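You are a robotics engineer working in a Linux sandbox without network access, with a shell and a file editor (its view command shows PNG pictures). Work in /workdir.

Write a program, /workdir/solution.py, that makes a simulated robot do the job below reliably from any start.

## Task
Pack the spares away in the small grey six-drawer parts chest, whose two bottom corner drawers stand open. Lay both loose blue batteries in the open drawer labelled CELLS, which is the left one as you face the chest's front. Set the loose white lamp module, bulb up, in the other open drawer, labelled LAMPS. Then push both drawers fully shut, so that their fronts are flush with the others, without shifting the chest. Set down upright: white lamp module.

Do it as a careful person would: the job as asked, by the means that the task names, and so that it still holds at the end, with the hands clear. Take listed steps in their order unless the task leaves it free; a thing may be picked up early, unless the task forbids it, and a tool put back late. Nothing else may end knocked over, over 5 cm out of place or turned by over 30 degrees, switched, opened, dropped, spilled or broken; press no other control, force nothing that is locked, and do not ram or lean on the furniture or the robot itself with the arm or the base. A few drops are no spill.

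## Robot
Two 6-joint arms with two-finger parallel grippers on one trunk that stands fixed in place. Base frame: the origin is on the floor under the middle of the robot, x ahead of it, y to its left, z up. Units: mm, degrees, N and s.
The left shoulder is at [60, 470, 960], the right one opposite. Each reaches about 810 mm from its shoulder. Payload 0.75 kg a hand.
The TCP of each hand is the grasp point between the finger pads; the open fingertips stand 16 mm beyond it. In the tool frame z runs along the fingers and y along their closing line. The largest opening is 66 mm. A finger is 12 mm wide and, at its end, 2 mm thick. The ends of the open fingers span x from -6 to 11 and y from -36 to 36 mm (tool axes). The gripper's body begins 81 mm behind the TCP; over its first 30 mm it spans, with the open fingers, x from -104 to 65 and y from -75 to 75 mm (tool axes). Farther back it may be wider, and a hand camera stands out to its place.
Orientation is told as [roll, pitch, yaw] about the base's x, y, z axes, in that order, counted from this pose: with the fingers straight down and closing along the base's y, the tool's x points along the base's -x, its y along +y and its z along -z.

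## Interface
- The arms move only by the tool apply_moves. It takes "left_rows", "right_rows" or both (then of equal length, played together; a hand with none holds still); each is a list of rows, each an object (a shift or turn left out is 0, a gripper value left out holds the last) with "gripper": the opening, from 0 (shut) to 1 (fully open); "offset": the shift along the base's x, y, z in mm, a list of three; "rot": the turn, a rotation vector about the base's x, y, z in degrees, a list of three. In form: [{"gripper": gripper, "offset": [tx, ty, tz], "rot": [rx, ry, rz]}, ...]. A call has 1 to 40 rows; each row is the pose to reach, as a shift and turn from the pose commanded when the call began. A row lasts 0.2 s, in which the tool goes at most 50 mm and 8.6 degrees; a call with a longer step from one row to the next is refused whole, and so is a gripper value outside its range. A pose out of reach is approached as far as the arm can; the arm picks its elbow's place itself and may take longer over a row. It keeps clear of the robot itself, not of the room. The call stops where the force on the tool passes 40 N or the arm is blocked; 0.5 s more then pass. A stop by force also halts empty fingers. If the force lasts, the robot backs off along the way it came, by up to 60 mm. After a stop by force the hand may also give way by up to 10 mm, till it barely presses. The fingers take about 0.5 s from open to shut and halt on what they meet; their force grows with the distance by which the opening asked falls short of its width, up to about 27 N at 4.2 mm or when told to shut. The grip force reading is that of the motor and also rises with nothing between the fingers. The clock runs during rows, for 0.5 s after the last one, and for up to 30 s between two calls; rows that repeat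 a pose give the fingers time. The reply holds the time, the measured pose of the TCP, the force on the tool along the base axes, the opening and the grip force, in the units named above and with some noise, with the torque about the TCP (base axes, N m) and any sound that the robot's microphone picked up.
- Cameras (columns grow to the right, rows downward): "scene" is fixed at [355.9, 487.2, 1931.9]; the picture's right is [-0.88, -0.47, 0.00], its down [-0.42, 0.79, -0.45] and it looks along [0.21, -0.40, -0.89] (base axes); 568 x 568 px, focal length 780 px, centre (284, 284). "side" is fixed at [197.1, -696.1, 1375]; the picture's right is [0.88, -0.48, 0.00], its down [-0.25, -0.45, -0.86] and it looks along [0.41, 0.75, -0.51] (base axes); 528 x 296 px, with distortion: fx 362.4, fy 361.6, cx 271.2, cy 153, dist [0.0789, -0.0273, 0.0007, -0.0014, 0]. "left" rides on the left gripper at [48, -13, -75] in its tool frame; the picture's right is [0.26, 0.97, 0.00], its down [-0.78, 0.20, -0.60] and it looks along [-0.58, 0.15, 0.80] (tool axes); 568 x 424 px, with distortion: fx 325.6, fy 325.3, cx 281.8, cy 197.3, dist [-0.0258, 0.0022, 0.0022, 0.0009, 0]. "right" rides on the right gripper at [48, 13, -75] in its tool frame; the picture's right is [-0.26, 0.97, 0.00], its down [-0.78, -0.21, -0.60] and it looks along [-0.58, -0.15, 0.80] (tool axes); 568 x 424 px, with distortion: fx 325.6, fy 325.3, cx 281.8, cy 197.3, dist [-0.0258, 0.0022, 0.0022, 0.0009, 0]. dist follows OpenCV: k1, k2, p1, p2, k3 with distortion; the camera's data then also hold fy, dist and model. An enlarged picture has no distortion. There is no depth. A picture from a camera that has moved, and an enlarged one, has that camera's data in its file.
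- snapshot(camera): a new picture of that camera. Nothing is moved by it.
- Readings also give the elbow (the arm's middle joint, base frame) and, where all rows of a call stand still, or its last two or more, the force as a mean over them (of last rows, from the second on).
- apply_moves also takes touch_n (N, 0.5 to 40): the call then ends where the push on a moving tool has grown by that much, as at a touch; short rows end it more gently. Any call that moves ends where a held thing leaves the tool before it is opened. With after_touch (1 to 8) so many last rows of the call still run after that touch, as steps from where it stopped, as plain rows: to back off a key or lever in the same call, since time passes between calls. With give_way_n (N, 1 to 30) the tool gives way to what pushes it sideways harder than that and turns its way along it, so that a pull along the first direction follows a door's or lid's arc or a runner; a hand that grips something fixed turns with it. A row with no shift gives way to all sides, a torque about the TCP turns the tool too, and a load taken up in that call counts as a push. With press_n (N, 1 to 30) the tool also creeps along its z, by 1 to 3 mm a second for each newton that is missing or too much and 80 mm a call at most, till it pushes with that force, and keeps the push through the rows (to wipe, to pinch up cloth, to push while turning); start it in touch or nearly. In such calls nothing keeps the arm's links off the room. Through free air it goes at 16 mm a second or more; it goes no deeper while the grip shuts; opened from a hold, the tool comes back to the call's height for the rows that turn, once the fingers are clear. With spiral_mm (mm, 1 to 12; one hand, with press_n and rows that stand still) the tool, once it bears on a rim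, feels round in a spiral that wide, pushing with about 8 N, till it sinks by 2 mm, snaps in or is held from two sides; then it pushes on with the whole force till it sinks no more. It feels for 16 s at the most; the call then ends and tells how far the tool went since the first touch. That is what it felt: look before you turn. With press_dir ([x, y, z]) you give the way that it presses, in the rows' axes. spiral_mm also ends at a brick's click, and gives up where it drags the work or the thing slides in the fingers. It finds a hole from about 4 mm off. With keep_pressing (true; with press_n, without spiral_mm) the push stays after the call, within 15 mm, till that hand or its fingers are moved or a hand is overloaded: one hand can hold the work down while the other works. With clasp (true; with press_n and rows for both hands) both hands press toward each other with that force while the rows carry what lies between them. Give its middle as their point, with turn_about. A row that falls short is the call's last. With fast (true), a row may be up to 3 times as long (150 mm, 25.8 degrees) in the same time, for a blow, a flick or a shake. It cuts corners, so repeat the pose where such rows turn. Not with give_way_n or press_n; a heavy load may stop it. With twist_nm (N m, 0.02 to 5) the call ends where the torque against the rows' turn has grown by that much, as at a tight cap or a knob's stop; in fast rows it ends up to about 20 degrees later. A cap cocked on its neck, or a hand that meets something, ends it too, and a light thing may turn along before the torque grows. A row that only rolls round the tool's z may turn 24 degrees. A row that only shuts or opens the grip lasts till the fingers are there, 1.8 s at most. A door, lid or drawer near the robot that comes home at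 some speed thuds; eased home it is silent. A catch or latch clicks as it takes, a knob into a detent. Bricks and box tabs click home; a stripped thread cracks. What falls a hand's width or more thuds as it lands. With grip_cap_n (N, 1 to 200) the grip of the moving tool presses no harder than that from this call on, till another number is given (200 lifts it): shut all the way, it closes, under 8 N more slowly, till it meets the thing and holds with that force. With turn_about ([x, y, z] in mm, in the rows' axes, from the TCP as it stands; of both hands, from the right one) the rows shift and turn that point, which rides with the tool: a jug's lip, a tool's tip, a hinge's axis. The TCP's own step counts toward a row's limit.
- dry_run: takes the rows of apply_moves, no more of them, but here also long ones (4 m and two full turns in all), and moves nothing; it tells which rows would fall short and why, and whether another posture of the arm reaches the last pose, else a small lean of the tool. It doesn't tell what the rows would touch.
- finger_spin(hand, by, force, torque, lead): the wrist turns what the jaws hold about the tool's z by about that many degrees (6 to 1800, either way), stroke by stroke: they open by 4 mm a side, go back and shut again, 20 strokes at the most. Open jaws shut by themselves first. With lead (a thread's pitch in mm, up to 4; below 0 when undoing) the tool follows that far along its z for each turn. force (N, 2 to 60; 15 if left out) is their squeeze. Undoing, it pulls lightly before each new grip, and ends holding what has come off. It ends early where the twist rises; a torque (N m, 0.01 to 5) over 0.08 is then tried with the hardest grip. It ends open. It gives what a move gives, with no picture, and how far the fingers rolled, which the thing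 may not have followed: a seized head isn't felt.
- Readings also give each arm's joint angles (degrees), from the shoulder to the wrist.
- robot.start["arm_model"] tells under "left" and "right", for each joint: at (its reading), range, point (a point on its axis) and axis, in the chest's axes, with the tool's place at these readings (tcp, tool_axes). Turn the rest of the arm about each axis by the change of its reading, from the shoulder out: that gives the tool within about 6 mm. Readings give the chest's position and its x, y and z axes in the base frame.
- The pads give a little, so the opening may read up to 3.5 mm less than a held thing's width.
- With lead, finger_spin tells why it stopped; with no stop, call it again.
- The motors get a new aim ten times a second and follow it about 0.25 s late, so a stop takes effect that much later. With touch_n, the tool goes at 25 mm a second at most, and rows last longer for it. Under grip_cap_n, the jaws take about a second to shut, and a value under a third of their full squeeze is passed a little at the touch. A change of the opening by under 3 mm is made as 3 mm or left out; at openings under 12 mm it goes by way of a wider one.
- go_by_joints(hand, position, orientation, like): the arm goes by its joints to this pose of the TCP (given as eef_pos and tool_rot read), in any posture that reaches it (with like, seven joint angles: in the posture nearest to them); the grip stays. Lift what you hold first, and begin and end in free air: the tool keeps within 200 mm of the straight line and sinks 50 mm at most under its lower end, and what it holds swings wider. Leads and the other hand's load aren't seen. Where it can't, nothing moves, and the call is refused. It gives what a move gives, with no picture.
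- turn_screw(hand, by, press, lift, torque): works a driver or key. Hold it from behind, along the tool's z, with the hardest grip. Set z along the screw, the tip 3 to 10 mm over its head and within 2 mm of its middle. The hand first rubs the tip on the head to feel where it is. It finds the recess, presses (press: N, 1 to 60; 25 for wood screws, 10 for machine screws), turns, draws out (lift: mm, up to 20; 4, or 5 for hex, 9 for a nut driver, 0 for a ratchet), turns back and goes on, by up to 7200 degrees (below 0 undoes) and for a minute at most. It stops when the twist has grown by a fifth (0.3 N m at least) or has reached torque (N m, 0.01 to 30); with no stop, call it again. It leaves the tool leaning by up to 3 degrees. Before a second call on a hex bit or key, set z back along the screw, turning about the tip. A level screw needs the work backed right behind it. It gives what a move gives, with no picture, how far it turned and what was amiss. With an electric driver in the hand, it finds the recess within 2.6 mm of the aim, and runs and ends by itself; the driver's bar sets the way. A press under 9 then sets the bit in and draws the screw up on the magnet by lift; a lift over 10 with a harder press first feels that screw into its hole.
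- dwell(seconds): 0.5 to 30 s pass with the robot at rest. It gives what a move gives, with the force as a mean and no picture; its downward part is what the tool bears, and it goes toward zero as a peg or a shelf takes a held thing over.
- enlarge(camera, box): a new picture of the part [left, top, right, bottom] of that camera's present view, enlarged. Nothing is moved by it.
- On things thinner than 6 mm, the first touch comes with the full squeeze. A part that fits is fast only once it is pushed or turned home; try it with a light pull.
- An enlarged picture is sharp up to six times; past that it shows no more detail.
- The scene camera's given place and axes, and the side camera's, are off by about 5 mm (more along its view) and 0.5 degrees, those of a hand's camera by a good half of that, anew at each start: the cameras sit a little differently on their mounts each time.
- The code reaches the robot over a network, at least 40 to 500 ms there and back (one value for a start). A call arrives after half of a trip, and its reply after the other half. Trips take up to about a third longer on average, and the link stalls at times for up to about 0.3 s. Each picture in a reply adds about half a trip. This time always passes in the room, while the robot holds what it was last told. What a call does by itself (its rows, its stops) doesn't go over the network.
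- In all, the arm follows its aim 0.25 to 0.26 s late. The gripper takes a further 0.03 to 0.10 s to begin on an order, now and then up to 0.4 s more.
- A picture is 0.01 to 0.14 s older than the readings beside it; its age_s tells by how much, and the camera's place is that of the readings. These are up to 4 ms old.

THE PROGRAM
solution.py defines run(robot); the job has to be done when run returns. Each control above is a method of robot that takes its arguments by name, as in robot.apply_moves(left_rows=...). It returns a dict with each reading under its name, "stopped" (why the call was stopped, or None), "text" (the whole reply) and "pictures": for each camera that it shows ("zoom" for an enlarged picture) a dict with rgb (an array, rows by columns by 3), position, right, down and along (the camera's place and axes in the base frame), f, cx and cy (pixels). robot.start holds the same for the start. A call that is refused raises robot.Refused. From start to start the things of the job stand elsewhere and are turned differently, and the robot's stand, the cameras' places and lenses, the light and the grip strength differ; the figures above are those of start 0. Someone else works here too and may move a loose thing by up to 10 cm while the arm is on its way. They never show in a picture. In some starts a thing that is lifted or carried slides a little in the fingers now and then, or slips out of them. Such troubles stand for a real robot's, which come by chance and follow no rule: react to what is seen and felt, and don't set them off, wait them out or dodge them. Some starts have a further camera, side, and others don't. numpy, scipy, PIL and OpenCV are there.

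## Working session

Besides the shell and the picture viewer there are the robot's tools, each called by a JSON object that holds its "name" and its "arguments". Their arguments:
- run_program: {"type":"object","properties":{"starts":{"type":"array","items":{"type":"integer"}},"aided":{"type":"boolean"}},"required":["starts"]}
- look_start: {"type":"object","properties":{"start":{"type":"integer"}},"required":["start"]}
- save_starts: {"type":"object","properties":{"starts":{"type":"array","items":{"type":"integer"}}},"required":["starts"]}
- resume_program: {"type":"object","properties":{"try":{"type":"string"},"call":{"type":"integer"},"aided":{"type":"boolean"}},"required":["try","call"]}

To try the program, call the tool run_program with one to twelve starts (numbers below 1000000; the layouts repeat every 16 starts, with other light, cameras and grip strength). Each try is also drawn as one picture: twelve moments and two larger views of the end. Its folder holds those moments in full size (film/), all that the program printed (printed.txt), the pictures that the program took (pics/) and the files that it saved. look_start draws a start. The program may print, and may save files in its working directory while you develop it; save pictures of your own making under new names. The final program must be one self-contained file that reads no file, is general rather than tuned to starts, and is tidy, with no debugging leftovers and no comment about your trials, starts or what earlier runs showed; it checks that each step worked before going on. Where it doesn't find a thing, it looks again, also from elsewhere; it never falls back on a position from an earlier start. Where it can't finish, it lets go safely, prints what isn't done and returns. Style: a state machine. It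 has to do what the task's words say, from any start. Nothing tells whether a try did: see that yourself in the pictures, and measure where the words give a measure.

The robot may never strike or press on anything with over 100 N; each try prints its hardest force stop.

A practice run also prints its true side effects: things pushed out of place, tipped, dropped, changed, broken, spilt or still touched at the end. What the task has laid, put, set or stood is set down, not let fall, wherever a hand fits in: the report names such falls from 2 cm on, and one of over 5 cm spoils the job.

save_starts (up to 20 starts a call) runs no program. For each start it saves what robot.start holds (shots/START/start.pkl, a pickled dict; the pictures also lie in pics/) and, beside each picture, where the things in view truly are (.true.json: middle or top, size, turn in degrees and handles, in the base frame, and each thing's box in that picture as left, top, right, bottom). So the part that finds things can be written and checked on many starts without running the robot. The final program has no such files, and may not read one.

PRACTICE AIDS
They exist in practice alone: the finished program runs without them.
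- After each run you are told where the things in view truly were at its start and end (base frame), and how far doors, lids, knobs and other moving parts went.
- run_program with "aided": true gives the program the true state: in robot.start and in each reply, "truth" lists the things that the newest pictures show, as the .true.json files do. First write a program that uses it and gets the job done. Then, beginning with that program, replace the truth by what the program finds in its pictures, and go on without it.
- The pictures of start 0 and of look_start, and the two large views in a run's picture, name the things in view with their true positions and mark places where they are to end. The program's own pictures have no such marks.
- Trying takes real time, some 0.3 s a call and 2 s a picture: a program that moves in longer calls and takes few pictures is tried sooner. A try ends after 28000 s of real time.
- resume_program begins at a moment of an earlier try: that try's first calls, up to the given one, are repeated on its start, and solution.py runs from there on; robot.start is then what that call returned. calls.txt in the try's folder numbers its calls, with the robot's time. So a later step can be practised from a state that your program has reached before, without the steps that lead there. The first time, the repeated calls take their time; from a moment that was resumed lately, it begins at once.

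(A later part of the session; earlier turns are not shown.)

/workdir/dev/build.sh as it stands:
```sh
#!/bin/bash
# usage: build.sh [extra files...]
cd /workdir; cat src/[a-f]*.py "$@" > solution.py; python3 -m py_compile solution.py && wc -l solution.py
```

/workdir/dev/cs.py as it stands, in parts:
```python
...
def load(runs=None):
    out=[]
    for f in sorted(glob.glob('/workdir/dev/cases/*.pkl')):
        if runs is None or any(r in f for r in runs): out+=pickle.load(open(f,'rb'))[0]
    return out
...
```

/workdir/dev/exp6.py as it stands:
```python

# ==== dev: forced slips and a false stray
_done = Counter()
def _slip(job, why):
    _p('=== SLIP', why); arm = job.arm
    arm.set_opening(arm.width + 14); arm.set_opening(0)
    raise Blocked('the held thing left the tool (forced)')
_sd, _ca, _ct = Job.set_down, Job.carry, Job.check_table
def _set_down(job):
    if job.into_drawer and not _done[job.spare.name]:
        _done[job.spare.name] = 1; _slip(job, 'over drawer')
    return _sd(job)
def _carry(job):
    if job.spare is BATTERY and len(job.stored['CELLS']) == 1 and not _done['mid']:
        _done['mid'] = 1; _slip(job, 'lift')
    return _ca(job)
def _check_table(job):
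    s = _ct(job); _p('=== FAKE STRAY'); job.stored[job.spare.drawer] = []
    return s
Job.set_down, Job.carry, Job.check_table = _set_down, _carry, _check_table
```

View /workdir/dev/v.png

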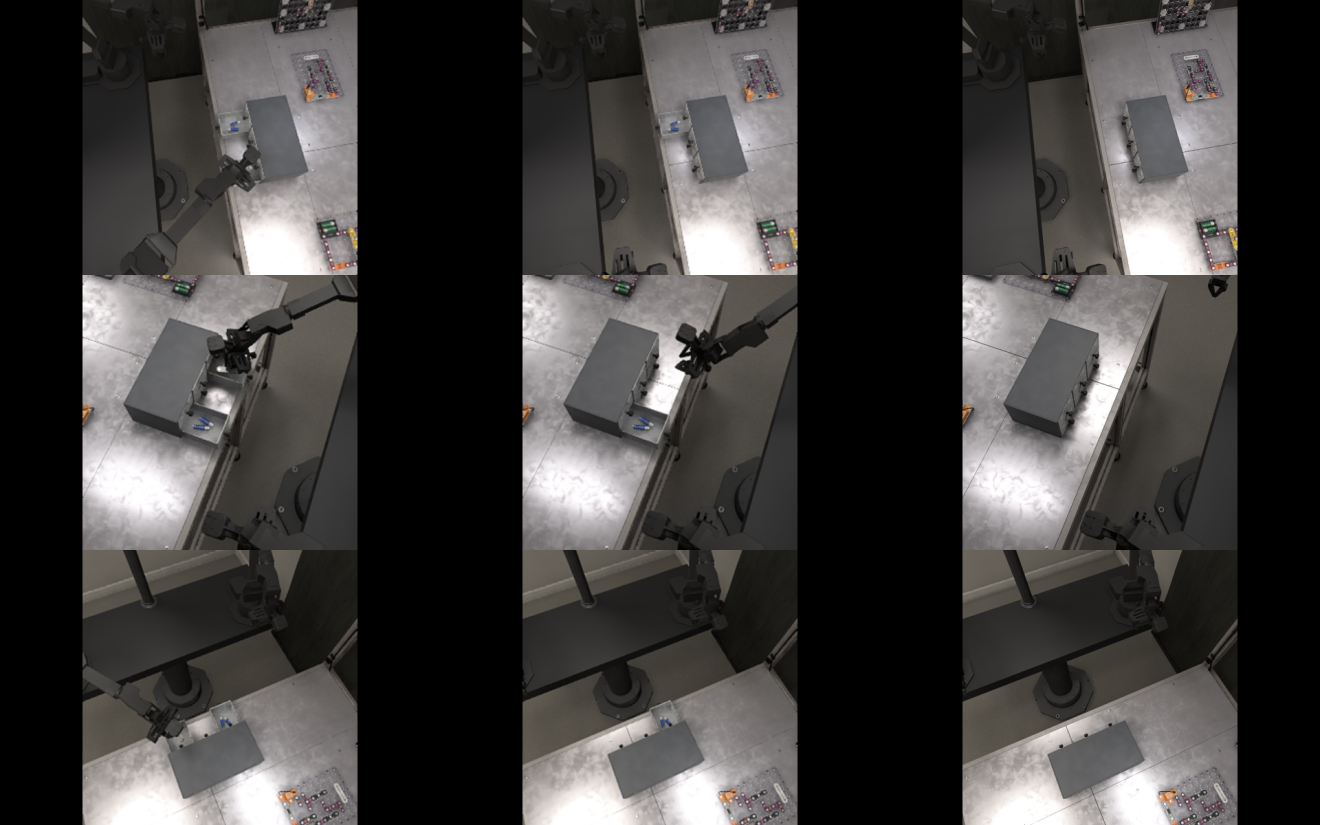

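{"name": "run_program", "arguments": {"starts": [2012,2013,2014,2015,50016,50017,50018,50019,50020,50021,50022,50023]}}

```text
start 2012: the program ran to its end; ended at 267 s after 121 calls; force stops 0; side effects: none; picture: runs/020_start2012/film.png
truly, at the start (base frame, mm): battery middle [493.0, 199.0, 807.0], turned -59.0 degrees; inside of the cells drawer top [550.0, 108.0, 808.0], turned -90.0 degrees; battery middle [624.0, 293.0, 807.0], turned -5.0 degrees; lamp module middle [576.0, -365.0, 816.0], turned 18.0 degrees; inside of the lamps drawer top [550.0, -108.0, 808.0], turned -90.0 degrees; cells drawer middle [565.0, 108.0, 821.0], slid to 120.0 (shut 0.0, open 125.0); lamps drawer middle [565.0, -108.0, 821.0], slid to 120.0 (shut 0.0, open 125.0); leds drawer middle [685.0, -108.0, 883.0], slid to 0.0 (shut 0.0, open 125.0); links drawer middle [685.0, 108.0, 883.0], slid to 0.0 (shut 0.0, open 125.0); fuses drawer middle [685.0, 0.0, 883.0], slid to 0.0 (shut 0.0, open 125.0); parts chest middle [690.0, 0.0, 864.0], turned -90.0 degrees; resistors drawer middle [685.0, 0.0, 821.0], slid to 0.0 (shut 0.0, open 125.0)
truly, at the end (base frame, mm): battery middle [676.0, 124.0, 815.0], turned 11.0 degrees; battery middle [675.0, 94.0, 815.0], turned -11.0 degrees; lamp module middle [667.0, -105.0, 824.0], turned 30.0 degrees; inside of the lamps drawer top [670.0, -108.0, 808.0], turned -90.0 degrees; cells drawer middle [685.0, 108.0, 821.0], slid to -0.0 (shut 0.0, open 125.0); lamps drawer middle [685.0, -108.0, 821.0], slid to 0.0 (shut 0.0, open 125.0)
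truly, parts that move: cells drawer slides from 0 (shut) to 125 (open) mm: 120 at the start, -0 to 120 on the way, -0 at the end; lamps drawer slides from 0 (shut) to 125 (open) mm: 120 at the start, -0 to 120 on the way, 0 at the end; leds drawer slides from 0 (shut) to 125 (open) mm: 0 at the start, 0 to 0 on the way, 0 at the end; links drawer slides from 0 (shut) to 125 (open) mm: 0 at the start, 0 to 0 on the way, 0 at the end; fuses drawer slides from 0 (shut) to 125 (open) mm: 0 at the start, 0 to 0 on the way, 0 at the end; resistors drawer slides from 0 (shut) to 125 (open) mm: 0 at the start, 0 to 0 on the way, 0 at the end
The spares are packed and both drawers shut.

start 2013: the program ran to its end; ended at 241 s after 124 calls; force stops 0; side effects: none; picture: runs/020_start2013/film.png
truly, at the start (base frame, mm): battery middle [541.0, 398.0, 807.0], turned -46.0 degrees; inside of the cells drawer top [550.0, 158.0, 808.0], turned -90.0 degrees; battery middle [571.0, 301.0, 807.0], turned 48.0 degrees; lamp module middle [526.0, -145.0, 816.0], turned -54.0 degrees; inside of the lamps drawer top [550.0, -58.0, 808.0], turned -90.0 degrees; cells drawer middle [565.0, 158.0, 821.0], slid to 120.0 (shut 0.0, open 125.0); lamps drawer middle [565.0, -58.0, 821.0], slid to 120.0 (shut 0.0, open 125.0); leds drawer middle [685.0, -58.0, 883.0], slid to 0.0 (shut 0.0, open 125.0); fuses drawer middle [685.0, 50.0, 883.0], slid to 0.0 (shut 0.0, open 125.0); parts chest middle [690.0, 50.0, 864.0], turned -90.0 degrees; resistors drawer middle [685.0, 50.0, 821.0], slid to 0.0 (shut 0.0, open 125.0); links drawer middle [685.0, 158.0, 883.0], slid to 0.0 (shut 0.0, open 125.0)
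truly, at the end (base frame, mm): battery middle [685.0, 143.0, 815.0], turned -10.0 degrees; lamp module middle [678.0, -51.0, 824.0], turned -134.0 degrees; inside of the lamps drawer top [670.0, -58.0, 808.0], turned -90.0 degrees; cells drawer middle [685.0, 158.0, 821.0], slid to -0.0 (shut 0.0, open 125.0); lamps drawer middle [685.0, -58.0, 821.0], slid to 0.0 (shut 0.0, open 125.0)
truly, parts that move: cells drawer slides from 0 (shut) to 125 (open) mm: 120 at the start, -0 to 120 on the way, -0 at the end; lamps drawer slides from 0 (shut) to 125 (open) mm: 120 at the start, -0 to 120 on the way, 0 at the end; leds drawer slides from 0 (shut) to 125 (open) mm: 0 at the start, 0 to 0 on the way, 0 at the end; fuses drawer slides from 0 (shut) to 125 (open) mm: 0 at the start, 0 to 0 on the way, 0 at the end; resistors drawer slides from 0 (shut) to 125 (open) mm: 0 at the start, 0 to 0 on the way, 0 at the end; links drawer slides from 0 (shut) to 125 (open) mm: 0 at the start, 0 to 0 on the way, 0 at the end; main switch slides from 0 (shut) to 6 (open) mm: 0 at the start, 0 to 0 on the way, 0 at the end
The spares are packed and both drawers shut.

start 2014: the program ran to its end; ended at 250 s after 112 calls; force stops 0; side effects: none; picture: runs/020_start2014/film.png
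truly, at the start (base frame, mm): battery middle [585.0, 224.0, 807.0], turned -96.0 degrees; inside of the cells drawer top [550.0, 108.0, 808.0], turned -90.0 degrees; battery middle [731.0, 234.0, 807.0], turned 4.0 degrees; lamp module middle [502.0, -322.0, 816.0], turned 142.0 degrees; inside of the lamps drawer top [550.0, -108.0, 808.0], turned -90.0 degrees; cells drawer middle [565.0, 108.0, 821.0], slid to 120.0 (shut 0.0, open 125.0); lamps drawer middle [565.0, -108.0, 821.0], slid to 120.0 (shut 0.0, open 125.0); leds drawer middle [685.0, -108.0, 883.0], slid to 0.0 (shut 0.0, open 125.0); fuses drawer middle [685.0, 0.0, 883.0], slid to 0.0 (shut 0.0, open 125.0); parts chest middle [690.0, 0.0, 864.0], turned -90.0 degrees; resistors drawer middle [685.0, 0.0, 821.0], slid to 0.0 (shut 0.0, open 125.0); links drawer middle [685.0, 108.0, 883.0], slid to 0.0 (shut 0.0, open 125.0)
truly, at the end (base frame, mm): battery middle [676.0, 89.0, 815.0], turned -12.0 degrees; battery middle [688.0, 118.0, 815.0], turned 13.0 degrees; lamp module middle [674.0, -99.0, 824.0], turned -170.0 degrees; inside of the lamps drawer top [669.0, -108.0, 808.0], turned -90.0 degrees; cells drawer middle [685.0, 108.0, 821.0], slid to -0.0 (shut 0.0, open 125.0); lamps drawer middle [684.0, -108.0, 821.0], slid to 0.6 (shut 0.0, open 125.0)
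truly, parts that move: cells drawer slides from 0 (shut) to 125 (open) mm: 120 at the start, -0 to 120.1 on the way, -0 at the end; lamps drawer slides from 0 (shut) to 125 (open) mm: 120 at the start, 0.6 to 120 on the way, 0.6 at the end; leds drawer slides from 0 (shut) to 125 (open) mm: 0 at the start, 0 to 0 on the way, 0 at the end; fuses drawer slides from 0 (shut) to 125 (open) mm: 0 at the start, 0 to 0 on the way, 0 at the end; resistors drawer slides from 0 (shut) to 125 (open) mm: 0 at the start, 0 to 0 on the way, 0 at the end; links drawer slides from 0 (shut) to 125 (open) mm: 0 at the start, 0 to 0 on the way, 0 at the end
The spares are packed and both drawers shut.

start 2015: the program ran to its end; ended at 285 s after 119 calls; force stops 0; side effects: none; picture: runs/020_start2015/film.png
truly, at the start (base frame, mm): battery middle [596.0, 136.0, 807.0], turned 73.0 degrees; inside of the cells drawer top [600.0, 58.0, 808.0], turned -90.0 degrees; battery middle [558.0, 267.0, 807.0], turned 119.0 degrees; lamp module middle [687.0, -287.0, 816.0], turned 122.0 degrees; inside of the lamps drawer top [600.0, -158.0, 808.0], turned -90.0 degrees; cells drawer middle [615.0, 58.0, 821.0], slid to 120.0 (shut 0.0, open 125.0); lamps drawer middle [615.0, -158.0, 821.0], slid to 120.0 (shut 0.0, open 125.0); leds drawer middle [735.0, -158.0, 883.0], slid to 0.0 (shut 0.0, open 125.0); fuses drawer middle [735.0, -50.0, 883.0], slid to 0.0 (shut 0.0, open 125.0)
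truly, at the end (base frame, mm): battery middle [730.0, 62.0, 815.0], turned -177.0 degrees; lamp module middle [721.0, -150.0, 824.0], turned 136.0 degrees; cells drawer middle [735.0, 58.0, 821.0], slid to -0.0 (shut 0.0, open 125.0); lamps drawer middle [735.0, -158.0, 821.0], slid to 0.0 (shut 0.0, open 125.0)
truly, parts that move: cells drawer slides from 0 (shut) to 125 (open) mm: 120 at the start, -0 to 120.1 on the way, -0 at the end; lamps drawer slides from 0 (shut) to 125 (open) mm: 120 at the start, -0 to 120 on the way, 0 at the end; leds drawer slides from 0 (shut) to 125 (open) mm: 0 at the start, 0 to 0 on the way, 0 at the end; fuses drawer slides from 0 (shut) to 125 (open) mm: 0 at the start, 0 to 0 on the way, 0 at the end; links drawer slides from 0 (shut) to 125 (open) mm: 0 at the start, 0 to 0 on the way, 0 at the end; resistors drawer slides from 0 (shut) to 125 (open) mm: 0 at the start, 0 to 0 on the way, 0 at the end
The spares are packed and both drawers shut.

start 50016: the program ran to its end; ended at 315 s after 141 calls; force stops 0; side effects: none; picture: runs/020_start50016/film.png
truly, at the start (base frame, mm): battery middle [694.0, 248.0, 807.0], turned 6.0 degrees; inside of the cells drawer top [600.0, 108.0, 808.0], turned -90.0 degrees; battery middle [741.0, 300.0, 807.0], turned 65.0 degrees; lamp module middle [595.0, -324.0, 816.0], turned -154.0 degrees; inside of the lamps drawer top [600.0, -108.0, 808.0], turned -90.0 degrees; cells drawer middle [615.0, 108.0, 821.0], slid to 120.0 (shut 0.0, open 125.0); lamps drawer middle [615.0, -108.0, 821.0], slid to 120.0 (shut 0.0, open 125.0)
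truly, at the end (base frame, mm): battery middle [726.0, 88.0, 815.0], turned -9.0 degrees; battery middle [735.0, 116.0, 815.0], turned -171.0 degrees; lamp module middle [727.0, -98.0, 824.0], turned -174.0 degrees; inside of the lamps drawer top [720.0, -108.0, 808.0], turned -90.0 degrees; cells drawer middle [735.0, 108.0, 821.0], slid to -0.0 (shut 0.0, open 125.0); lamps drawer middle [735.0, -108.0, 821.0], slid to 0.0 (shut 0.0, open 125.0)
truly, parts that move: cells drawer slides from 0 (shut) to 125 (open) mm: 120 at the start, -0 to 120.1 on the way, -0 at the end; lamps drawer slides from 0 (shut) to 125 (open) mm: 120 at the start, -0 to 120 on the way, 0 at the end; links drawer slides from 0 (shut) to 125 (open) mm: 0 at the start, 0 to 0 on the way, 0 at the end; fuses drawer slides from 0 (shut) to 125 (open) mm: 0 at the start, 0 to 0 on the way, 0 at the end; resistors drawer slides from 0 (shut) to 125 (open) mm: 0 at the start, 0 to 0 on the way, 0 at the end; leds drawer slides from 0 (shut) to 125 (open) mm: 0 at the start, 0 to 0 on the way, 0 at the end
The spares are packed and both drawers shut.

start 50017: the program ran to its end; ended at 261 s after 118 calls; force stops 0; side effects: none; picture: runs/020_start50017/film.png
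truly, at the start (base frame, mm): battery middle [614.0, 238.0, 807.0], turned 176.0 degrees; inside of the cells drawer top [550.0, 108.0, 808.0], turned -90.0 degrees; battery middle [518.0, 288.0, 807.0], turned 151.0 degrees; lamp module middle [551.0, -214.0, 816.0], turned -178.0 degrees; inside of the lamps drawer top [550.0, -108.0, 808.0], turned -90.0 degrees; cells drawer middle [565.0, 108.0, 821.0], slid to 120.0 (shut 0.0, open 125.0); lamps drawer middle [565.0, -108.0, 821.0], slid to 120.0 (shut 0.0, open 125.0); leds drawer middle [685.0, -108.0, 883.0], slid to 0.0 (shut 0.0, open 125.0); fuses drawer middle [685.0, 0.0, 883.0], slid to 0.0 (shut 0.0, open 125.0); parts chest middle [690.0, 0.0, 864.0], turned -90.0 degrees; resistors drawer middle [685.0, 0.0, 821.0], slid to 0.0 (shut 0.0, open 125.0); links drawer middle [685.0, 108.0, 883.0], slid to 0.0 (shut 0.0, open 125.0)
truly, at the end (base frame, mm): battery middle [681.0, 112.0, 815.0], turned -166.0 degrees; lamp module middle [669.0, -107.0, 824.0], turned -159.0 degrees; inside of the lamps drawer top [670.0, -108.0, 808.0], turned -90.0 degrees; cells drawer middle [685.0, 108.0, 821.0], slid to -0.0 (shut 0.0, open 125.0); lamps drawer middle [685.0, -108.0, 821.0], slid to 0.0 (shut 0.0, open 125.0)
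truly, parts that move: cells drawer slides from 0 (shut) to 125 (open) mm: 120 at the start, -0 to 121.3 on the way, -0 at the end; lamps drawer slides from 0 (shut) to 125 (open) mm: 120 at the start, 0 to 120 on the way, 0 at the end; leds drawer slides from 0 (shut) to 125 (open) mm: 0 at the start, 0 to 0 on the way, 0 at the end; fuses drawer slides from 0 (shut) to 125 (open) mm: 0 at the start, 0 to 0 on the way, 0 at the end; resistors drawer slides from 0 (shut) to 125 (open) mm: 0 at the start, 0 to 0 on the way, 0 at the end; links drawer slides from 0 (shut) to 125 (open) mm: 0 at the start, 0 to 0 on the way, 0 at the end; main switch slides from 0 (shut) to 6 (open) mm: 0 at the start, 0 to 0 on the way, 0 at the end
The spares are packed and both drawers shut.

start 50018: the program ran to its end; ended at 239 s after 125 calls; force stops 0; side effects: none; picture: runs/020_start50018/film.png
truly, at the start (base frame, mm): battery middle [565.0, 195.0, 807.0], turned -97.0 degrees; inside of the cells drawer top [550.0, 108.0, 808.0], turned -90.0 degrees; battery middle [573.0, 379.0, 807.0], turned 163.0 degrees; lamp module middle [560.0, -363.0, 816.0], turned -46.0 degrees; inside of the lamps drawer top [550.0, -108.0, 808.0], turned -90.0 degrees; cells drawer middle [565.0, 108.0, 821.0], slid to 120.0 (shut 0.0, open 125.0); lamps drawer middle [565.0, -108.0, 821.0], slid to 120.0 (shut 0.0, open 125.0); leds drawer middle [685.0, -108.0, 883.0], slid to 0.0 (shut 0.0, open 125.0); fuses drawer middle [685.0, 0.0, 883.0], slid to 0.0 (shut 0.0, open 125.0); parts chest middle [690.0, 0.0, 864.0], turned -90.0 degrees
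truly, at the end (base frame, mm): battery middle [681.0, 123.0, 815.0], turned -172.0 degrees; lamp module middle [672.0, -102.0, 824.0], turned 13.0 degrees; inside of the lamps drawer top [670.0, -108.0, 808.0], turned -90.0 degrees; cells drawer middle [685.0, 108.0, 821.0], slid to -0.0 (shut 0.0, open 125.0); lamps drawer middle [685.0, -108.0, 821.0], slid to 0.0 (shut 0.0, open 125.0)
truly, parts that move: cells drawer slides from 0 (shut) to 125 (open) mm: 120 at the start, -0 to 120 on the way, -0 at the end; lamps drawer slides from 0 (shut) to 125 (open) mm: 120 at the start, -0 to 120 on the way, 0 at the end; leds drawer slides from 0 (shut) to 125 (open) mm: 0 at the start, 0 to 0 on the way, 0 at the end; fuses drawer slides from 0 (shut) to 125 (open) mm: 0 at the start, 0 to 0 on the way, 0 at the end; links drawer slides from 0 (shut) to 125 (open) mm: 0 at the start, 0 to 0 on the way, 0 at the end; resistors drawer slides from 0 (shut) to 125 (open) mm: 0 at the start, 0 to 0 on the way, 0 at the end
The spares are packed and both drawers shut.

start 50019: the program ran to its end; ended at 275 s after 117 calls; force stops 0; side effects: none; picture: runs/020_start50019/film.png
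truly, at the start (base frame, mm): battery middle [500.0, 387.0, 807.0], turned 164.0 degrees; inside of the cells drawer top [550.0, 158.0, 808.0], turned -90.0 degrees; battery middle [711.0, 298.0, 807.0], turned -18.0 degrees; lamp module middle [579.0, -193.0, 816.0], turned -123.0 degrees; inside of the lamps drawer top [550.0, -58.0, 808.0], turned -90.0 degrees; cells drawer middle [565.0, 158.0, 821.0], slid to 120.0 (shut 0.0, open 125.0); lamps drawer middle [565.0, -58.0, 821.0], slid to 120.0 (shut 0.0, open 125.0); links drawer middle [685.0, 158.0, 883.0], slid to 0.0 (shut 0.0, open 125.0); fuses drawer middle [685.0, 50.0, 883.0], slid to 0.0 (shut 0.0, open 125.0); parts chest middle [690.0, 50.0, 864.0], turned -90.0 degrees; resistors drawer middle [685.0, 50.0, 821.0], slid to 0.0 (shut 0.0, open 125.0); leds drawer middle [685.0, -58.0, 883.0], slid to 0.0 (shut 0.0, open 125.0)
truly, at the end (base frame, mm): battery middle [659.0, 140.0, 815.0], turned 172.0 degrees; battery middle [683.0, 169.0, 815.0], turned 13.0 degrees; lamp module middle [678.0, -49.0, 824.0], turned -146.0 degrees; inside of the lamps drawer top [670.0, -58.0, 808.0], turned -90.0 degrees; cells drawer middle [685.0, 158.0, 821.0], slid to -0.0 (shut 0.0, open 125.0); lamps drawer middle [685.0, -58.0, 821.0], slid to 0.0 (shut 0.0, open 125.0)
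truly, parts that move: cells drawer slides from 0 (shut) to 125 (open) mm: 120 at the start, -0 to 120 on the way, -0 at the end; lamps drawer slides from 0 (shut) to 125 (open) mm: 120 at the start, -0 to 120 on the way, 0 at the end; links drawer slides from 0 (shut) to 125 (open) mm: 0 at the start, 0 to 0 on the way, 0 at the end; fuses drawer slides from 0 (shut) to 125 (open) mm: 0 at the start, 0 to 0 on the way, 0 at the end; resistors drawer slides from 0 (shut) to 125 (open) mm: 0 at the start, 0 to 0 on the way, 0 at the end; leds drawer slides from 0 (shut) to 125 (open) mm: 0 at the start, 0 to 0 on the way, 0 at the end
The spares are packed and both drawers shut.

start 50020: the program ran to its end; ended at 235 s after 112 calls; force stops 0; side effects: none; picture: runs/020_start50020/film.png
truly, at the start (base frame, mm): battery middle [653.0, 265.0, 807.0], turned -141.0 degrees; inside of the cells drawer top [550.0, 108.0, 808.0], turned -90.0 degrees; battery middle [581.0, 371.0, 807.0], turned 129.0 degrees; lamp module middle [652.0, -282.0, 816.0], turned 177.0 degrees; inside of the lamps drawer top [550.0, -108.0, 808.0], turned -90.0 degrees; cells drawer middle [565.0, 108.0, 821.0], slid to 120.0 (shut 0.0, open 125.0); lamps drawer middle [565.0, -108.0, 821.0], slid to 120.0 (shut 0.0, open 125.0); leds drawer middle [685.0, -108.0, 883.0], slid to 0.0 (shut 0.0, open 125.0); fuses drawer middle [685.0, 0.0, 883.0], slid to 0.0 (shut 0.0, open 125.0); parts chest middle [690.0, 0.0, 864.0], turned -90.0 degrees; resistors drawer middle [685.0, 0.0, 821.0], slid to 0.0 (shut 0.0, open 125.0); links drawer middle [685.0, 108.0, 883.0], slid to 0.0 (shut 0.0, open 125.0)
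truly, at the end (base frame, mm): lamp module middle [673.0, -100.0, 824.0], turned -163.0 degrees; inside of the lamps drawer top [670.0, -108.0, 808.0], turned -90.0 degrees; cells drawer middle [685.0, 108.0, 821.0], slid to -0.0 (shut 0.0, open 125.0); lamps drawer middle [685.0, -108.0, 821.0], slid to 0.0 (shut 0.0, open 125.0)
truly, parts that move: cells drawer slides from 0 (shut) to 125 (open) mm: 120 at the start, -0 to 120 on the way, -0 at the end; lamps drawer slides from 0 (shut) to 125 (open) mm: 120 at the start, -0 to 120 on the way, 0 at the end; leds drawer slides from 0 (shut) to 125 (open) mm: 0 at the start, 0 to 0 on the way, 0 at the end; fuses drawer slides from 0 (shut) to 125 (open) mm: 0 at the start, 0 to 0 on the way, 0 at the end; resistors drawer slides from 0 (shut) to 125 (open) mm: 0 at the start, 0 to 0 on the way, 0 at the end; links drawer slides from 0 (shut) to 125 (open) mm: 0 at the start, 0 to 0 on the way, 0 at the end
The spares are packed and both drawers shut.

start 50021: the program ran to its end; ended at 225 s after 113 calls; force stops 0; side effects: none; picture: runs/020_start50021/film.png
truly, at the start (base frame, mm): battery middle [562.0, 253.0, 807.0], turned 149.0 degrees; inside of the cells drawer top [550.0, 108.0, 808.0], turned -90.0 degrees; battery middle [579.0, 323.0, 807.0], turned -18.0 degrees; lamp module middle [624.0, -346.0, 816.0], turned -84.0 degrees; inside of the lamps drawer top [550.0, -108.0, 808.0], turned -90.0 degrees; cells drawer middle [565.0, 108.0, 821.0], slid to 120.0 (shut 0.0, open 125.0); lamps drawer middle [565.0, -108.0, 821.0], slid to 120.0 (shut 0.0, open 125.0); leds drawer middle [685.0, -108.0, 883.0], slid to 0.0 (shut 0.0, open 125.0); fuses drawer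 middle [685.0, 0.0, 883.0], slid to 0.0 (shut 0.0, open 125.0)
truly, at the end (base frame, mm): battery middle [661.0, 94.0, 815.0], turned 171.0 degrees; battery middle [671.0, 121.0, 815.0], turned 9.0 degrees; lamp module middle [650.0, -121.0, 824.0], turned -2.0 degrees; inside of the lamps drawer top [670.0, -108.0, 808.0], turned -90.0 degrees; cells drawer middle [685.0, 108.0, 821.0], slid to -0.0 (shut 0.0, open 125.0); lamps drawer middle [685.0, -108.0, 821.0], slid to 0.0 (shut 0.0, open 125.0)
truly, parts that move: cells drawer slides from 0 (shut) to 125 (open) mm: 120 at the start, -0 to 120.1 on the way, -0 at the end; lamps drawer slides from 0 (shut) to 125 (open) mm: 120 at the start, -0 to 120 on the way, 0 at the end; leds drawer slides from 0 (shut) to 125 (open) mm: 0 at the start, 0 to 0 on the way, 0 at the end; fuses drawer slides from 0 (shut) to 125 (open) mm: 0 at the start, 0 to 0 on the way, 0 at the end; links drawer slides from 0 (shut) to 125 (open) mm: 0 at the start, 0 to 0 on the way, 0 at the end; resistors drawer slides from 0 (shut) to 125 (open) mm: 0 at the start, 0 to 0 on the way, 0 at the end
The spares are packed and both drawers shut.

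start 50022: the program ran to its end; ended at 256 s after 123 calls; force stops 0; side effects: none; picture: runs/020_start50022/film.png
truly, at the start (base frame, mm): battery middle [518.0, 235.0, 807.0], turned 169.0 degrees; inside of the cells drawer top [550.0, 58.0, 808.0], turned -90.0 degrees; battery middle [611.0, 297.0, 807.0], turned -12.0 degrees; lamp module middle [556.0, -262.0, 816.0], turned 108.0 degrees; inside of the lamps drawer top [550.0, -158.0, 808.0], turned -90.0 degrees; cells drawer middle [565.0, 58.0, 821.0], slid to 120.0 (shut 0.0, open 125.0); lamps drawer middle [565.0, -158.0, 821.0], slid to 120.0 (shut 0.0, open 125.0); leds drawer middle [685.0, -158.0, 883.0], slid to 0.0 (shut 0.0, open 125.0); fuses drawer middle [685.0, -50.0, 883.0], slid to 0.0 (shut 0.0, open 125.0); parts chest middle [690.0, -50.0, 864.0], turned -90.0 degrees; resistors drawer middle [685.0, -50.0, 821.0], slid to 0.0 (shut 0.0, open 125.0); links drawer middle [685.0, 58.0, 883.0], slid to 0.0 (shut 0.0, open 125.0)
truly, at the end (base frame, mm): battery middle [676.0, 35.0, 815.0], turned 169.0 degrees; battery middle [676.0, 64.0, 815.0], turned 5.0 degrees; lamp module middle [672.0, -151.0, 824.0], turned 43.0 degrees; inside of the lamps drawer top [670.0, -158.0, 808.0], turned -90.0 degrees; cells drawer middle [685.0, 58.0, 821.0], slid to -0.0 (shut 0.0, open 125.0); lamps drawer middle [685.0, -158.0, 821.0], slid to 0.0 (shut 0.0, open 125.0)
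truly, parts that move: cells drawer slides from 0 (shut) to 125 (open) mm: 120 at the start, -0 to 120 on the way, -0 at the end; lamps drawer slides from 0 (shut) to 125 (open) mm: 120 at the start, -0 to 120 on the way, 0 at the end; leds drawer slides from 0 (shut) to 125 (open) mm: 0 at the start, 0 to 0 on the way, 0 at the end; fuses drawer slides from 0 (shut) to 125 (open) mm: 0 at the start, 0 to 0 on the way, 0 at the end; resistors drawer slides from 0 (shut) to 125 (open) mm: 0 at the start, 0 to 0 on the way, 0 at the end; links drawer slides from 0 (shut) to 125 (open) mm: 0 at the start, 0 to 0 on the way, 0 at the end
The spares are packed and both drawers shut.

start 50023: the program ran to its end; ended at 235 s after 114 calls; force stops 0; side effects: none; picture: runs/020_start50023/film.png
truly, at the start (base frame, mm): battery middle [491.0, 347.0, 807.0], turned 76.0 degrees; inside of the cells drawer top [550.0, 108.0, 808.0], turned -90.0 degrees; battery middle [679.0, 328.0, 807.0], turned 11.0 degrees; lamp module middle [509.0, -256.0, 816.0], turned -50.0 degrees; inside of the lamps drawer top [550.0, -108.0, 808.0], turned -90.0 degrees; cells drawer middle [565.0, 108.0, 821.0], slid to 120.0 (shut 0.0, open 125.0); lamps drawer middle [565.0, -108.0, 821.0], slid to 120.0 (shut 0.0, open 125.0); links drawer middle [685.0, 108.0, 883.0], slid to 0.0 (shut 0.0, open 125.0); leds drawer middle [685.0, -108.0, 883.0], slid to 0.0 (shut 0.0, open 125.0); fuses drawer middle [685.0, 0.0, 883.0], slid to 0.0 (shut 0.0, open 125.0); parts chest middle [690.0, 0.0, 864.0], turned -90.0 degrees; resistors drawer middle [685.0, 0.0, 821.0], slid to 0.0 (shut 0.0, open 125.0)
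truly, at the end (base frame, mm): battery middle [666.0, 94.0, 815.0], turned 169.0 degrees; battery middle [679.0, 124.0, 815.0], turned 9.0 degrees; lamp module middle [673.0, -103.0, 824.0], turned -132.0 degrees; inside of the lamps drawer top [670.0, -108.0, 808.0], turned -90.0 degrees; cells drawer middle [685.0, 108.0, 821.0], slid to -0.0 (shut 0.0, open 125.0); lamps drawer middle [685.0, -108.0, 821.0], slid to 0.0 (shut 0.0, open 125.0)
truly, parts that move: cells drawer slides from 0 (shut) to 125 (open) mm: 120 at the start, -0 to 120.1 on the way, -0 at the end; lamps drawer slides from 0 (shut) to 125 (open) mm: 120 at the start, -0 to 120 on the way, 0 at the end; links drawer slides from 0 (shut) to 125 (open) mm: 0 at the start, 0 to 0 on the way, 0 at the end; leds drawer slides from 0 (shut) to 125 (open) mm: 0 at the start, 0 to 0 on the way, 0 at the end; fuses drawer slides from 0 (shut) to 125 (open) mm: 0 at the start, 0 to 0 on the way, 0 at the end; resistors drawer slides from 0 (shut) to 125 (open) mm: 0 at the start, 0 to 0 on the way, 0 at the end
The spares are packed and both drawers shut.
```

```bash
cd /workdir; cat > dev/v_end.py <<'E'
import cv2,glob,json,sys,numpy as np
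cols=[]
for a in sys.argv[1:]:
    r,x,y=a.split(':'); d=glob.glob(f'/workdir/runs/*_start{r}')[-1]
    c=json.load(open(d+'/pics/000_scene.json')); p=np.array([float(x),float(y),810])-c['position']
    u=c['cx']+c['f']*(p@c['right'])/(p@c['along']); v=c['cy']+c['f']*(p@c['down'])/(p@c['along'])
    u,v=int(120+u*400/568),int(v*400/568)
    f=sorted(glob.glob(d+'/film/*.png')); ims=[]
    for k,h in ((9,32),(10,32),(11,110)):
        im=cv2.copyMakeBorder(cv2.imread(f[k]),120,120,120,120,cv2.BORDER_CONSTANT)
        ims.append(cv2.resize(im[v+120-h:v+120+h,u+120-h:u+120+h],(190,190),interpolation=cv2.INTER_CUBIC))
    cv2.putText(ims[0],r,(3,14),0,0.5,(0,255,255),1); cols.append(np.vstack(ims))
cv2.imwrite('/workdir/dev/v.png',np.hstack(cols))
E
python3 dev/v_end.py 2013:550:158 2015:600:58 50017:550:108 50018:550:108 50020:550:108; cat runs/020_*/printed.txt | sort | uniq -c
```

```text
     12 The spares are packed and both drawers shut.
```

View /workdir/dev/v.png

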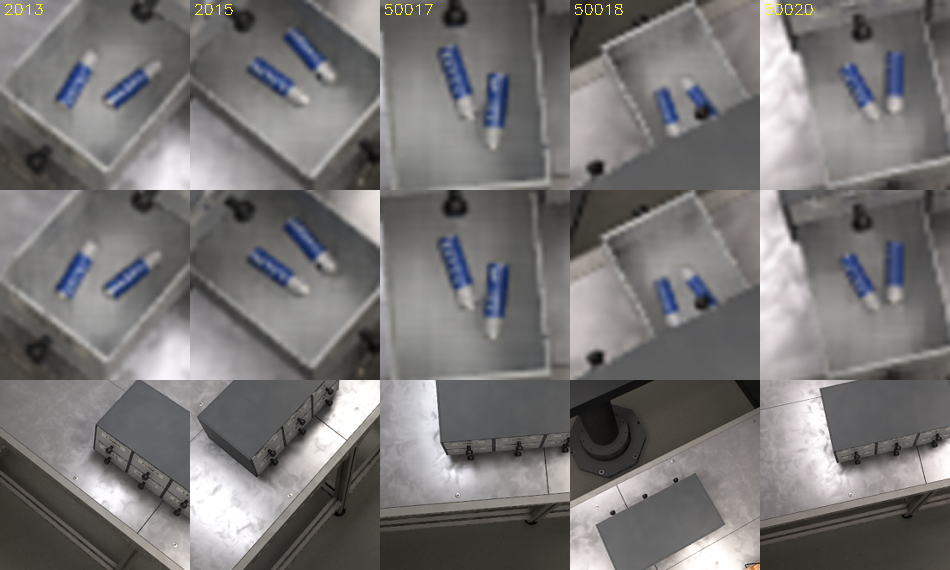

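```bash
cd /workdir; cmp solution.py dev/safe_019.py && dev/build.sh dev/rec.py dev/exp6.py
```

```text
1907 solution.py
```

{"name": "run_program", "arguments": {"starts": [9,15], "aided": true}}

```text
start 9: the program ran to its end; ended at 542 s after 233 calls; force stops 0; side effects: none; picture: runs/021_start9/film.png
truly, at the start (base frame, mm): battery middle [618.0, 274.0, 807.0], turned -37.0 degrees; inside of the cells drawer top [600.0, 58.0, 808.0], turned -90.0 degrees; battery middle [552.0, 204.0, 807.0], turned 54.0 degrees; lamp module middle [574.0, -321.0, 816.0], turned -173.0 degrees; inside of the lamps drawer top [600.0, -158.0, 808.0], turned -90.0 degrees; cells drawer middle [615.0, 58.0, 821.0], slid to 120.0 (shut 0.0, open 125.0); lamps drawer middle [615.0, -158.0, 821.0], slid to 120.0 (shut 0.0, open 125.0); leds drawer middle [735.0, -158.0, 883.0], slid to 0.0 (shut 0.0, open 125.0); fuses drawer middle [735.0, -50.0, 883.0], slid to 0.0 (shut 0.0, open 125.0); parts chest middle [740.0, -50.0, 864.0], turned -90.0 degrees; resistors drawer middle [735.0, -50.0, 821.0], slid to 0.0 (shut 0.0, open 125.0); links drawer middle [735.0, 58.0, 883.0], slid to 0.0 (shut 0.0, open 125.0)
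truly, at the end (base frame, mm): battery middle [736.0, 59.0, 815.0], turned 7.0 degrees; battery middle [716.0, 36.0, 815.0], turned -9.0 degrees; lamp module middle [717.0, -154.0, 824.0], turned -139.0 degrees; inside of the lamps drawer top [722.0, -159.0, 808.0], turned -90.0 degrees; cells drawer middle [737.0, 56.0, 821.0], slid to -0.0 (shut 0.0, open 125.0); lamps drawer middle [736.0, -160.0, 821.0], slid to 0.0 (shut 0.0, open 125.0)
truly, parts that move: cells drawer slides from 0 (shut) to 125 (open) mm: 120 at the start, -0 to 120 on the way, -0 at the end; lamps drawer slides from 0 (shut) to 125 (open) mm: 120 at the start, -0 to 120.5 on the way, 0 at the end; leds drawer slides from 0 (shut) to 125 (open) mm: 0 at the start, 0 to 0 on the way, 0 at the end; fuses drawer slides from 0 (shut) to 125 (open) mm: 0 at the start, 0 to 0 on the way, 0 at the end; resistors drawer slides from 0 (shut) to 125 (open) mm: 0 at the start, 0 to 0.1 on the way, 0.1 at the end; links drawer slides from 0 (shut) to 125 (open) mm: 0 at the start, 0 to 0 on the way, 0 at the end
SET_DOWN was interrupted: the held thing left the tool (forced)
CARRY was interrupted: the held thing left the tool (forced)
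SET_DOWN was interrupted: the held thing left the tool (forced)
PULL was interrupted: stopped in row 5 (left hand): the held thing left the tool; the commanded pose is now the measured one
Not done: 2 battery not seen in the CELLS drawer

start 15: the program ran to its end; ended at 383 s after 194 calls; force stops 0; side effects: none; picture: runs/021_start15/film.png
truly, at the start (base frame, mm): battery middle [596.0, 136.0, 807.0], turned 73.0 degrees; inside of the cells drawer top [600.0, 58.0, 808.0], turned -90.0 degrees; battery middle [558.0, 267.0, 807.0], turned 119.0 degrees; lamp module middle [687.0, -287.0, 816.0], turned 122.0 degrees; inside of the lamps drawer top [600.0, -158.0, 808.0], turned -90.0 degrees; cells drawer middle [615.0, 58.0, 821.0], slid to 120.0 (shut 0.0, open 125.0); lamps drawer middle [615.0, -158.0, 821.0], slid to 120.0 (shut 0.0, open 125.0); leds drawer middle [735.0, -158.0, 883.0], slid to 0.0 (shut 0.0, open 125.0); fuses drawer middle [735.0, -50.0, 883.0], slid to 0.0 (shut 0.0, open 125.0); parts chest middle [740.0, -50.0, 864.0], turned -90.0 degrees; resistors drawer middle [735.0, -50.0, 821.0], slid to 0.0 (shut 0.0, open 125.0); links drawer middle [735.0, 58.0, 883.0], slid to 0.0 (shut 0.0, open 125.0)
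truly, at the end (base frame, mm): battery middle [701.0, 74.0, 815.0], turned 171.0 degrees; inside of the cells drawer top [720.0, 58.0, 808.0], turned -90.0 degrees; battery middle [735.0, 33.0, 815.0], turned 173.0 degrees; lamp module middle [703.0, -161.0, 824.0], turned 127.0 degrees; cells drawer middle [735.0, 58.0, 821.0], slid to -0.0 (shut 0.0, open 125.0); lamps drawer middle [735.0, -158.0, 821.0], slid to 0.0 (shut 0.0, open 125.0)
truly, parts that move: cells drawer slides from 0 (shut) to 125 (open) mm: 120 at the start, -0 to 121.4 on the way, -0 at the end; lamps drawer slides from 0 (shut) to 125 (open) mm: 120 at the start, -0 to 120 on the way, 0 at the end; leds drawer slides from 0 (shut) to 125 (open) mm: 0 at the start, 0 to 0 on the way, 0 at the end; fuses drawer slides from 0 (shut) to 125 (open) mm: 0 at the start, 0 to 0 on the way, 0 at the end; resistors drawer slides from 0 (shut) to 125 (open) mm: 0 at the start, 0 to 0 on the way, 0 at the end; links drawer slides from 0 (shut) to 125 (open) mm: 0 at the start, 0 to 0 on the way, 0 at the end
SET_DOWN was interrupted: the held thing left the tool (forced)
CARRY was interrupted: the held thing left the tool (forced)
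SET_DOWN was interrupted: the held thing left the tool (forced)
The spares are packed and both drawers shut.
```

```bash
cd /workdir; python3 dev/chk.py 021 | grep -v forced | cut -c1-260; dev/build.sh; cmp solution.py dev/safe_019.py && echo restored
```

```text
021_start9 cFAGC!Rd AGCSd FAG!Rd FAGCSd cFAGC!Rd AGCSd PtPULLd PPtPULLPULL!RPULL. | slid 4.1 miss 1.7 cost 16 err 7.0 heldsup 0.71 F 31 shut ['T0.4', 'T0.3', 'T0.4', 'T-0.1', 'T-0.1', 'T0.3', 'T0.3', 'T-0.3', 'T-0.2'] [815, 815]   side
         EXC Blocked('stopped in row 5 (left hand): the held thing left the tool; the commanded pose is now the measured one')
021_start15 cFAGC!Rd FAG!Rd FAGCSd cFAGC!Rd AGCSd PtPULLd PPtPULLd P. | slid 7.0 miss 1.5 cost 42 err 2.8 heldsup 0.73 F 33 shut ['T0.6', 'T0.7', 'T0.7', 'T0.0', 'T0.0', 'T-0.0'] [815, 815]   side
1820 solution.py
restored
```

```bash
cd /workdir; awk '/PULL battery/{f=1} f' runs/021_start9/trace.txt | cut -c1-110; python3 - <<'E'
import pickle
L=pickle.load(open('runs/021_start9/log.pkl','rb'))
on=False
for i,(n,tag,k,o) in enumerate(L):
    if tag in('pull','recover') and i>195 and 'left_rows' in k:
        d=[t for t in o.get('truth',[]) if t['name']=='cells drawer']
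        print(i,o['left_eef_pos'],o['left_tool_rot'],o['left_ft_force'],o['left_gripper_width'],o['left_gripper_force'],o['left_joint angles'][3],bool(o.get('stopped')),[(t['centre'],t.get('now')) for t in d])
print([t for t in L[0][3]['truth'] if t['name']=='cells drawer'])
E
```

```text
[199 456s] PULL battery
   survey True -0.1 [-0.0]
   width 15.1
   width 40.0
   survey True 0.3 [0.3]
[208 480s] CHOOSE 
[208 480s] PULL battery
   survey True 0.3 [0.3]
   EXC Blocked('stopped in row 5 (left hand): the held thing left the tool; the commanded pose is now the meas
[217 503s] RECOVER battery
   width 8.0
[221 512s] CHOOSE 
[221 512s] PULL battery
   survey True -0.3 [-0.0]
   width 13.3
   width 40.0
   survey True -0.2 [-0.0]
[232 536s] CHOOSE 
[232 536s] FINISH battery
200 [559.6, 77.0, 897.9] [1.9, -49.7, -17.8] [-0.8, 0.6, 5.8] 40.0 0.0 78.9 False [([735.0, 58.0, 821.0], -0.0)]
202 [623.8, 61.6, 839.4] [2.0, -49.9, -17.8] [-17.0, 15.6, 4.3] 40.0 0.1 58.1 False [([735.0, 58.0, 821.0], -0.0)]
203 [623.9, 62.8, 835.6] [2.1, -50.3, -17.6] [2.1, -3.4, 5.3] 40.0 0.2 58.6 False [([735.0, 58.0, 821.0], -0.0)]
204 [621.8, 62.5, 831.6] [2.3, -49.5, -18.0] [-15.9, 14.0, 6.1] 15.1 8.3 58.6 False [([735.0, 58.0, 821.0], -0.0)]
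205 [604.8, 62.4, 830.2] [1.9, -49.3, -17.9] [-7.4, 5.9, 0.0] 0.0 17.7 64.2 True [([734.0, 58.0, 821.0], 0.3)]
206 [605.1, 62.5, 830.6] [1.9, -49.3, -17.9] [-6.2, 6.7, 0.7] 40.0 0.0 64.1 False [([734.0, 58.0, 821.0], 0.3)]
207 [546.3, 75.4, 907.0] [1.0, -50.9, -17.0] [15.0, -11.8, -6.1] 40.0 0.0 82.2 False [([734.0, 58.0, 821.0], 0.3)]
209 [562.5, 72.3, 918.2] [0.8, -52.2, -17.1] [-13.5, 12.5, 2.2] 40.0 0.0 78.3 False [([734.0, 58.0, 821.0], 0.3)]
211 [626.8, 59.4, 857.0] [1.3, -51.8, -17.3] [-17.2, 15.0, 4.7] 40.0 0.1 58.1 False [([734.0, 58.0, 821.0], 0.3)]
212 [626.0, 61.4, 848.0] [2.0, -51.1, -17.6] [2.2, -1.9, 4.6] 40.0 0.0 58.2 False [([734.0, 58.0, 821.0], 0.3)]
213 [625.2, 60.1, 846.4] [1.4, -51.1, -17.4] [3.9, -2.9, 3.6] 40.0 0.2 58.5 False [([734.0, 58.0, 821.0], 0.3)]
214 [624.3, 61.0, 844.1] [1.7, -50.8, -17.6] [-4.0, 3.8, 3.5] 40.0 0.0 58.5 False [([734.0, 58.0, 821.0], 0.3)]
215 [627.3, 59.2, 848.5] [1.5, -51.3, -17.3] [-15.6, 16.3, 4.8] 40.0 0.0 57.5 False [([734.0, 58.0, 821.0], 0.3)]
216 [625.5, 58.6, 845.6] [1.3, -51.0, -17.5] [1.6, -0.3, 3.0] 40.0 0.0 57.9 False [([734.0, 58.0, 821.0], 0.3)]
217 [624.2, 60.9, 841.4] [1.2, -50.4, -17.1] [9.5, -9.9, 0.2] 0.0 0.4 58.4 True [([737.0, 57.0, 821.0], -0.0)]
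219 [623.8, 60.4, 841.4] [1.4, -50.4, -17.6] [0.6, -1.3, 0.8] 8.0 0.1 58.4 False [([737.0, 57.0, 821.0], -0.0)]
220 [574.9, 71.5, 909.2] [1.2, -51.7, -17.5] [8.9, -7.8, -5.7] 8.0 0.0 75.2 False [([737.0, 57.0, 821.0], -0.0)]
222 [559.9, 76.5, 899.4] [2.1, -49.8, -17.9] [12.6, -11.1, -6.6] 40.0 0.1 78.7 False [([737.0, 57.0, 821.0], -0.0)]
224 [624.9, 62.8, 838.9] [2.1, -49.9, -18.0] [-17.0, 14.9, 4.1] 40.0 0.1 58.0 False [([737.0, 57.0, 821.0], -0.0)]
225 [624.8, 60.3, 837.3] [1.9, -50.1, -17.7] [-10.0, 10.9, 4.6] 40.0 0.1 57.7 False [([737.0, 57.0, 821.0], -0.0)]
226 [623.5, 62.9, 835.1] [2.6, -49.7, -17.7] [-0.8, 2.4, 4.0] 40.0 0.1 57.8 False [([737.0, 57.0, 821.0], -0.0)]
227 [623.8, 60.8, 835.7] [2.2, -49.9, -17.8] [-14.0, 11.8, 5.6] 40.0 0.1 57.8 False [([737.0, 57.0, 821.0], -0.0)]
228 [626.5, 60.8, 838.6] [1.9, -50.4, -17.5] [-6.3, 5.1, 4.3] 13.3 7.9 57.3 False [([737.0, 56.0, 821.0], -0.0)]
229 [609.3, 61.1, 837.2] [1.5, -50.1, -17.3] [-9.8, 9.8, 1.0] 0.0 4.4 63.0 True [([737.0, 56.0, 821.0], -0.0)]
230 [610.4, 61.5, 838.1] [1.8, -50.4, -17.5] [-2.5, 4.5, 0.9] 40.0 0.1 63.0 False [([737.0, 56.0, 821.0], -0.0)]
231 [559.0, 73.4, 908.1] [0.6, -52.3, -16.3] [13.9, -12.6, -8.1] 40.0 0.1 79.7 False [([737.0, 56.0, 821.0], -0.0)]
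[{'name': 'cells drawer', 'centre': [615.0, 58.0, 821.0], 'handles': [[519.0, 58.0, 822.0]], 'moves': 'slides', 'axis': [-1.0, 0.0, 0.0], 'now': 120.0, 'shut_open': [0.0, 125.0]}]
```

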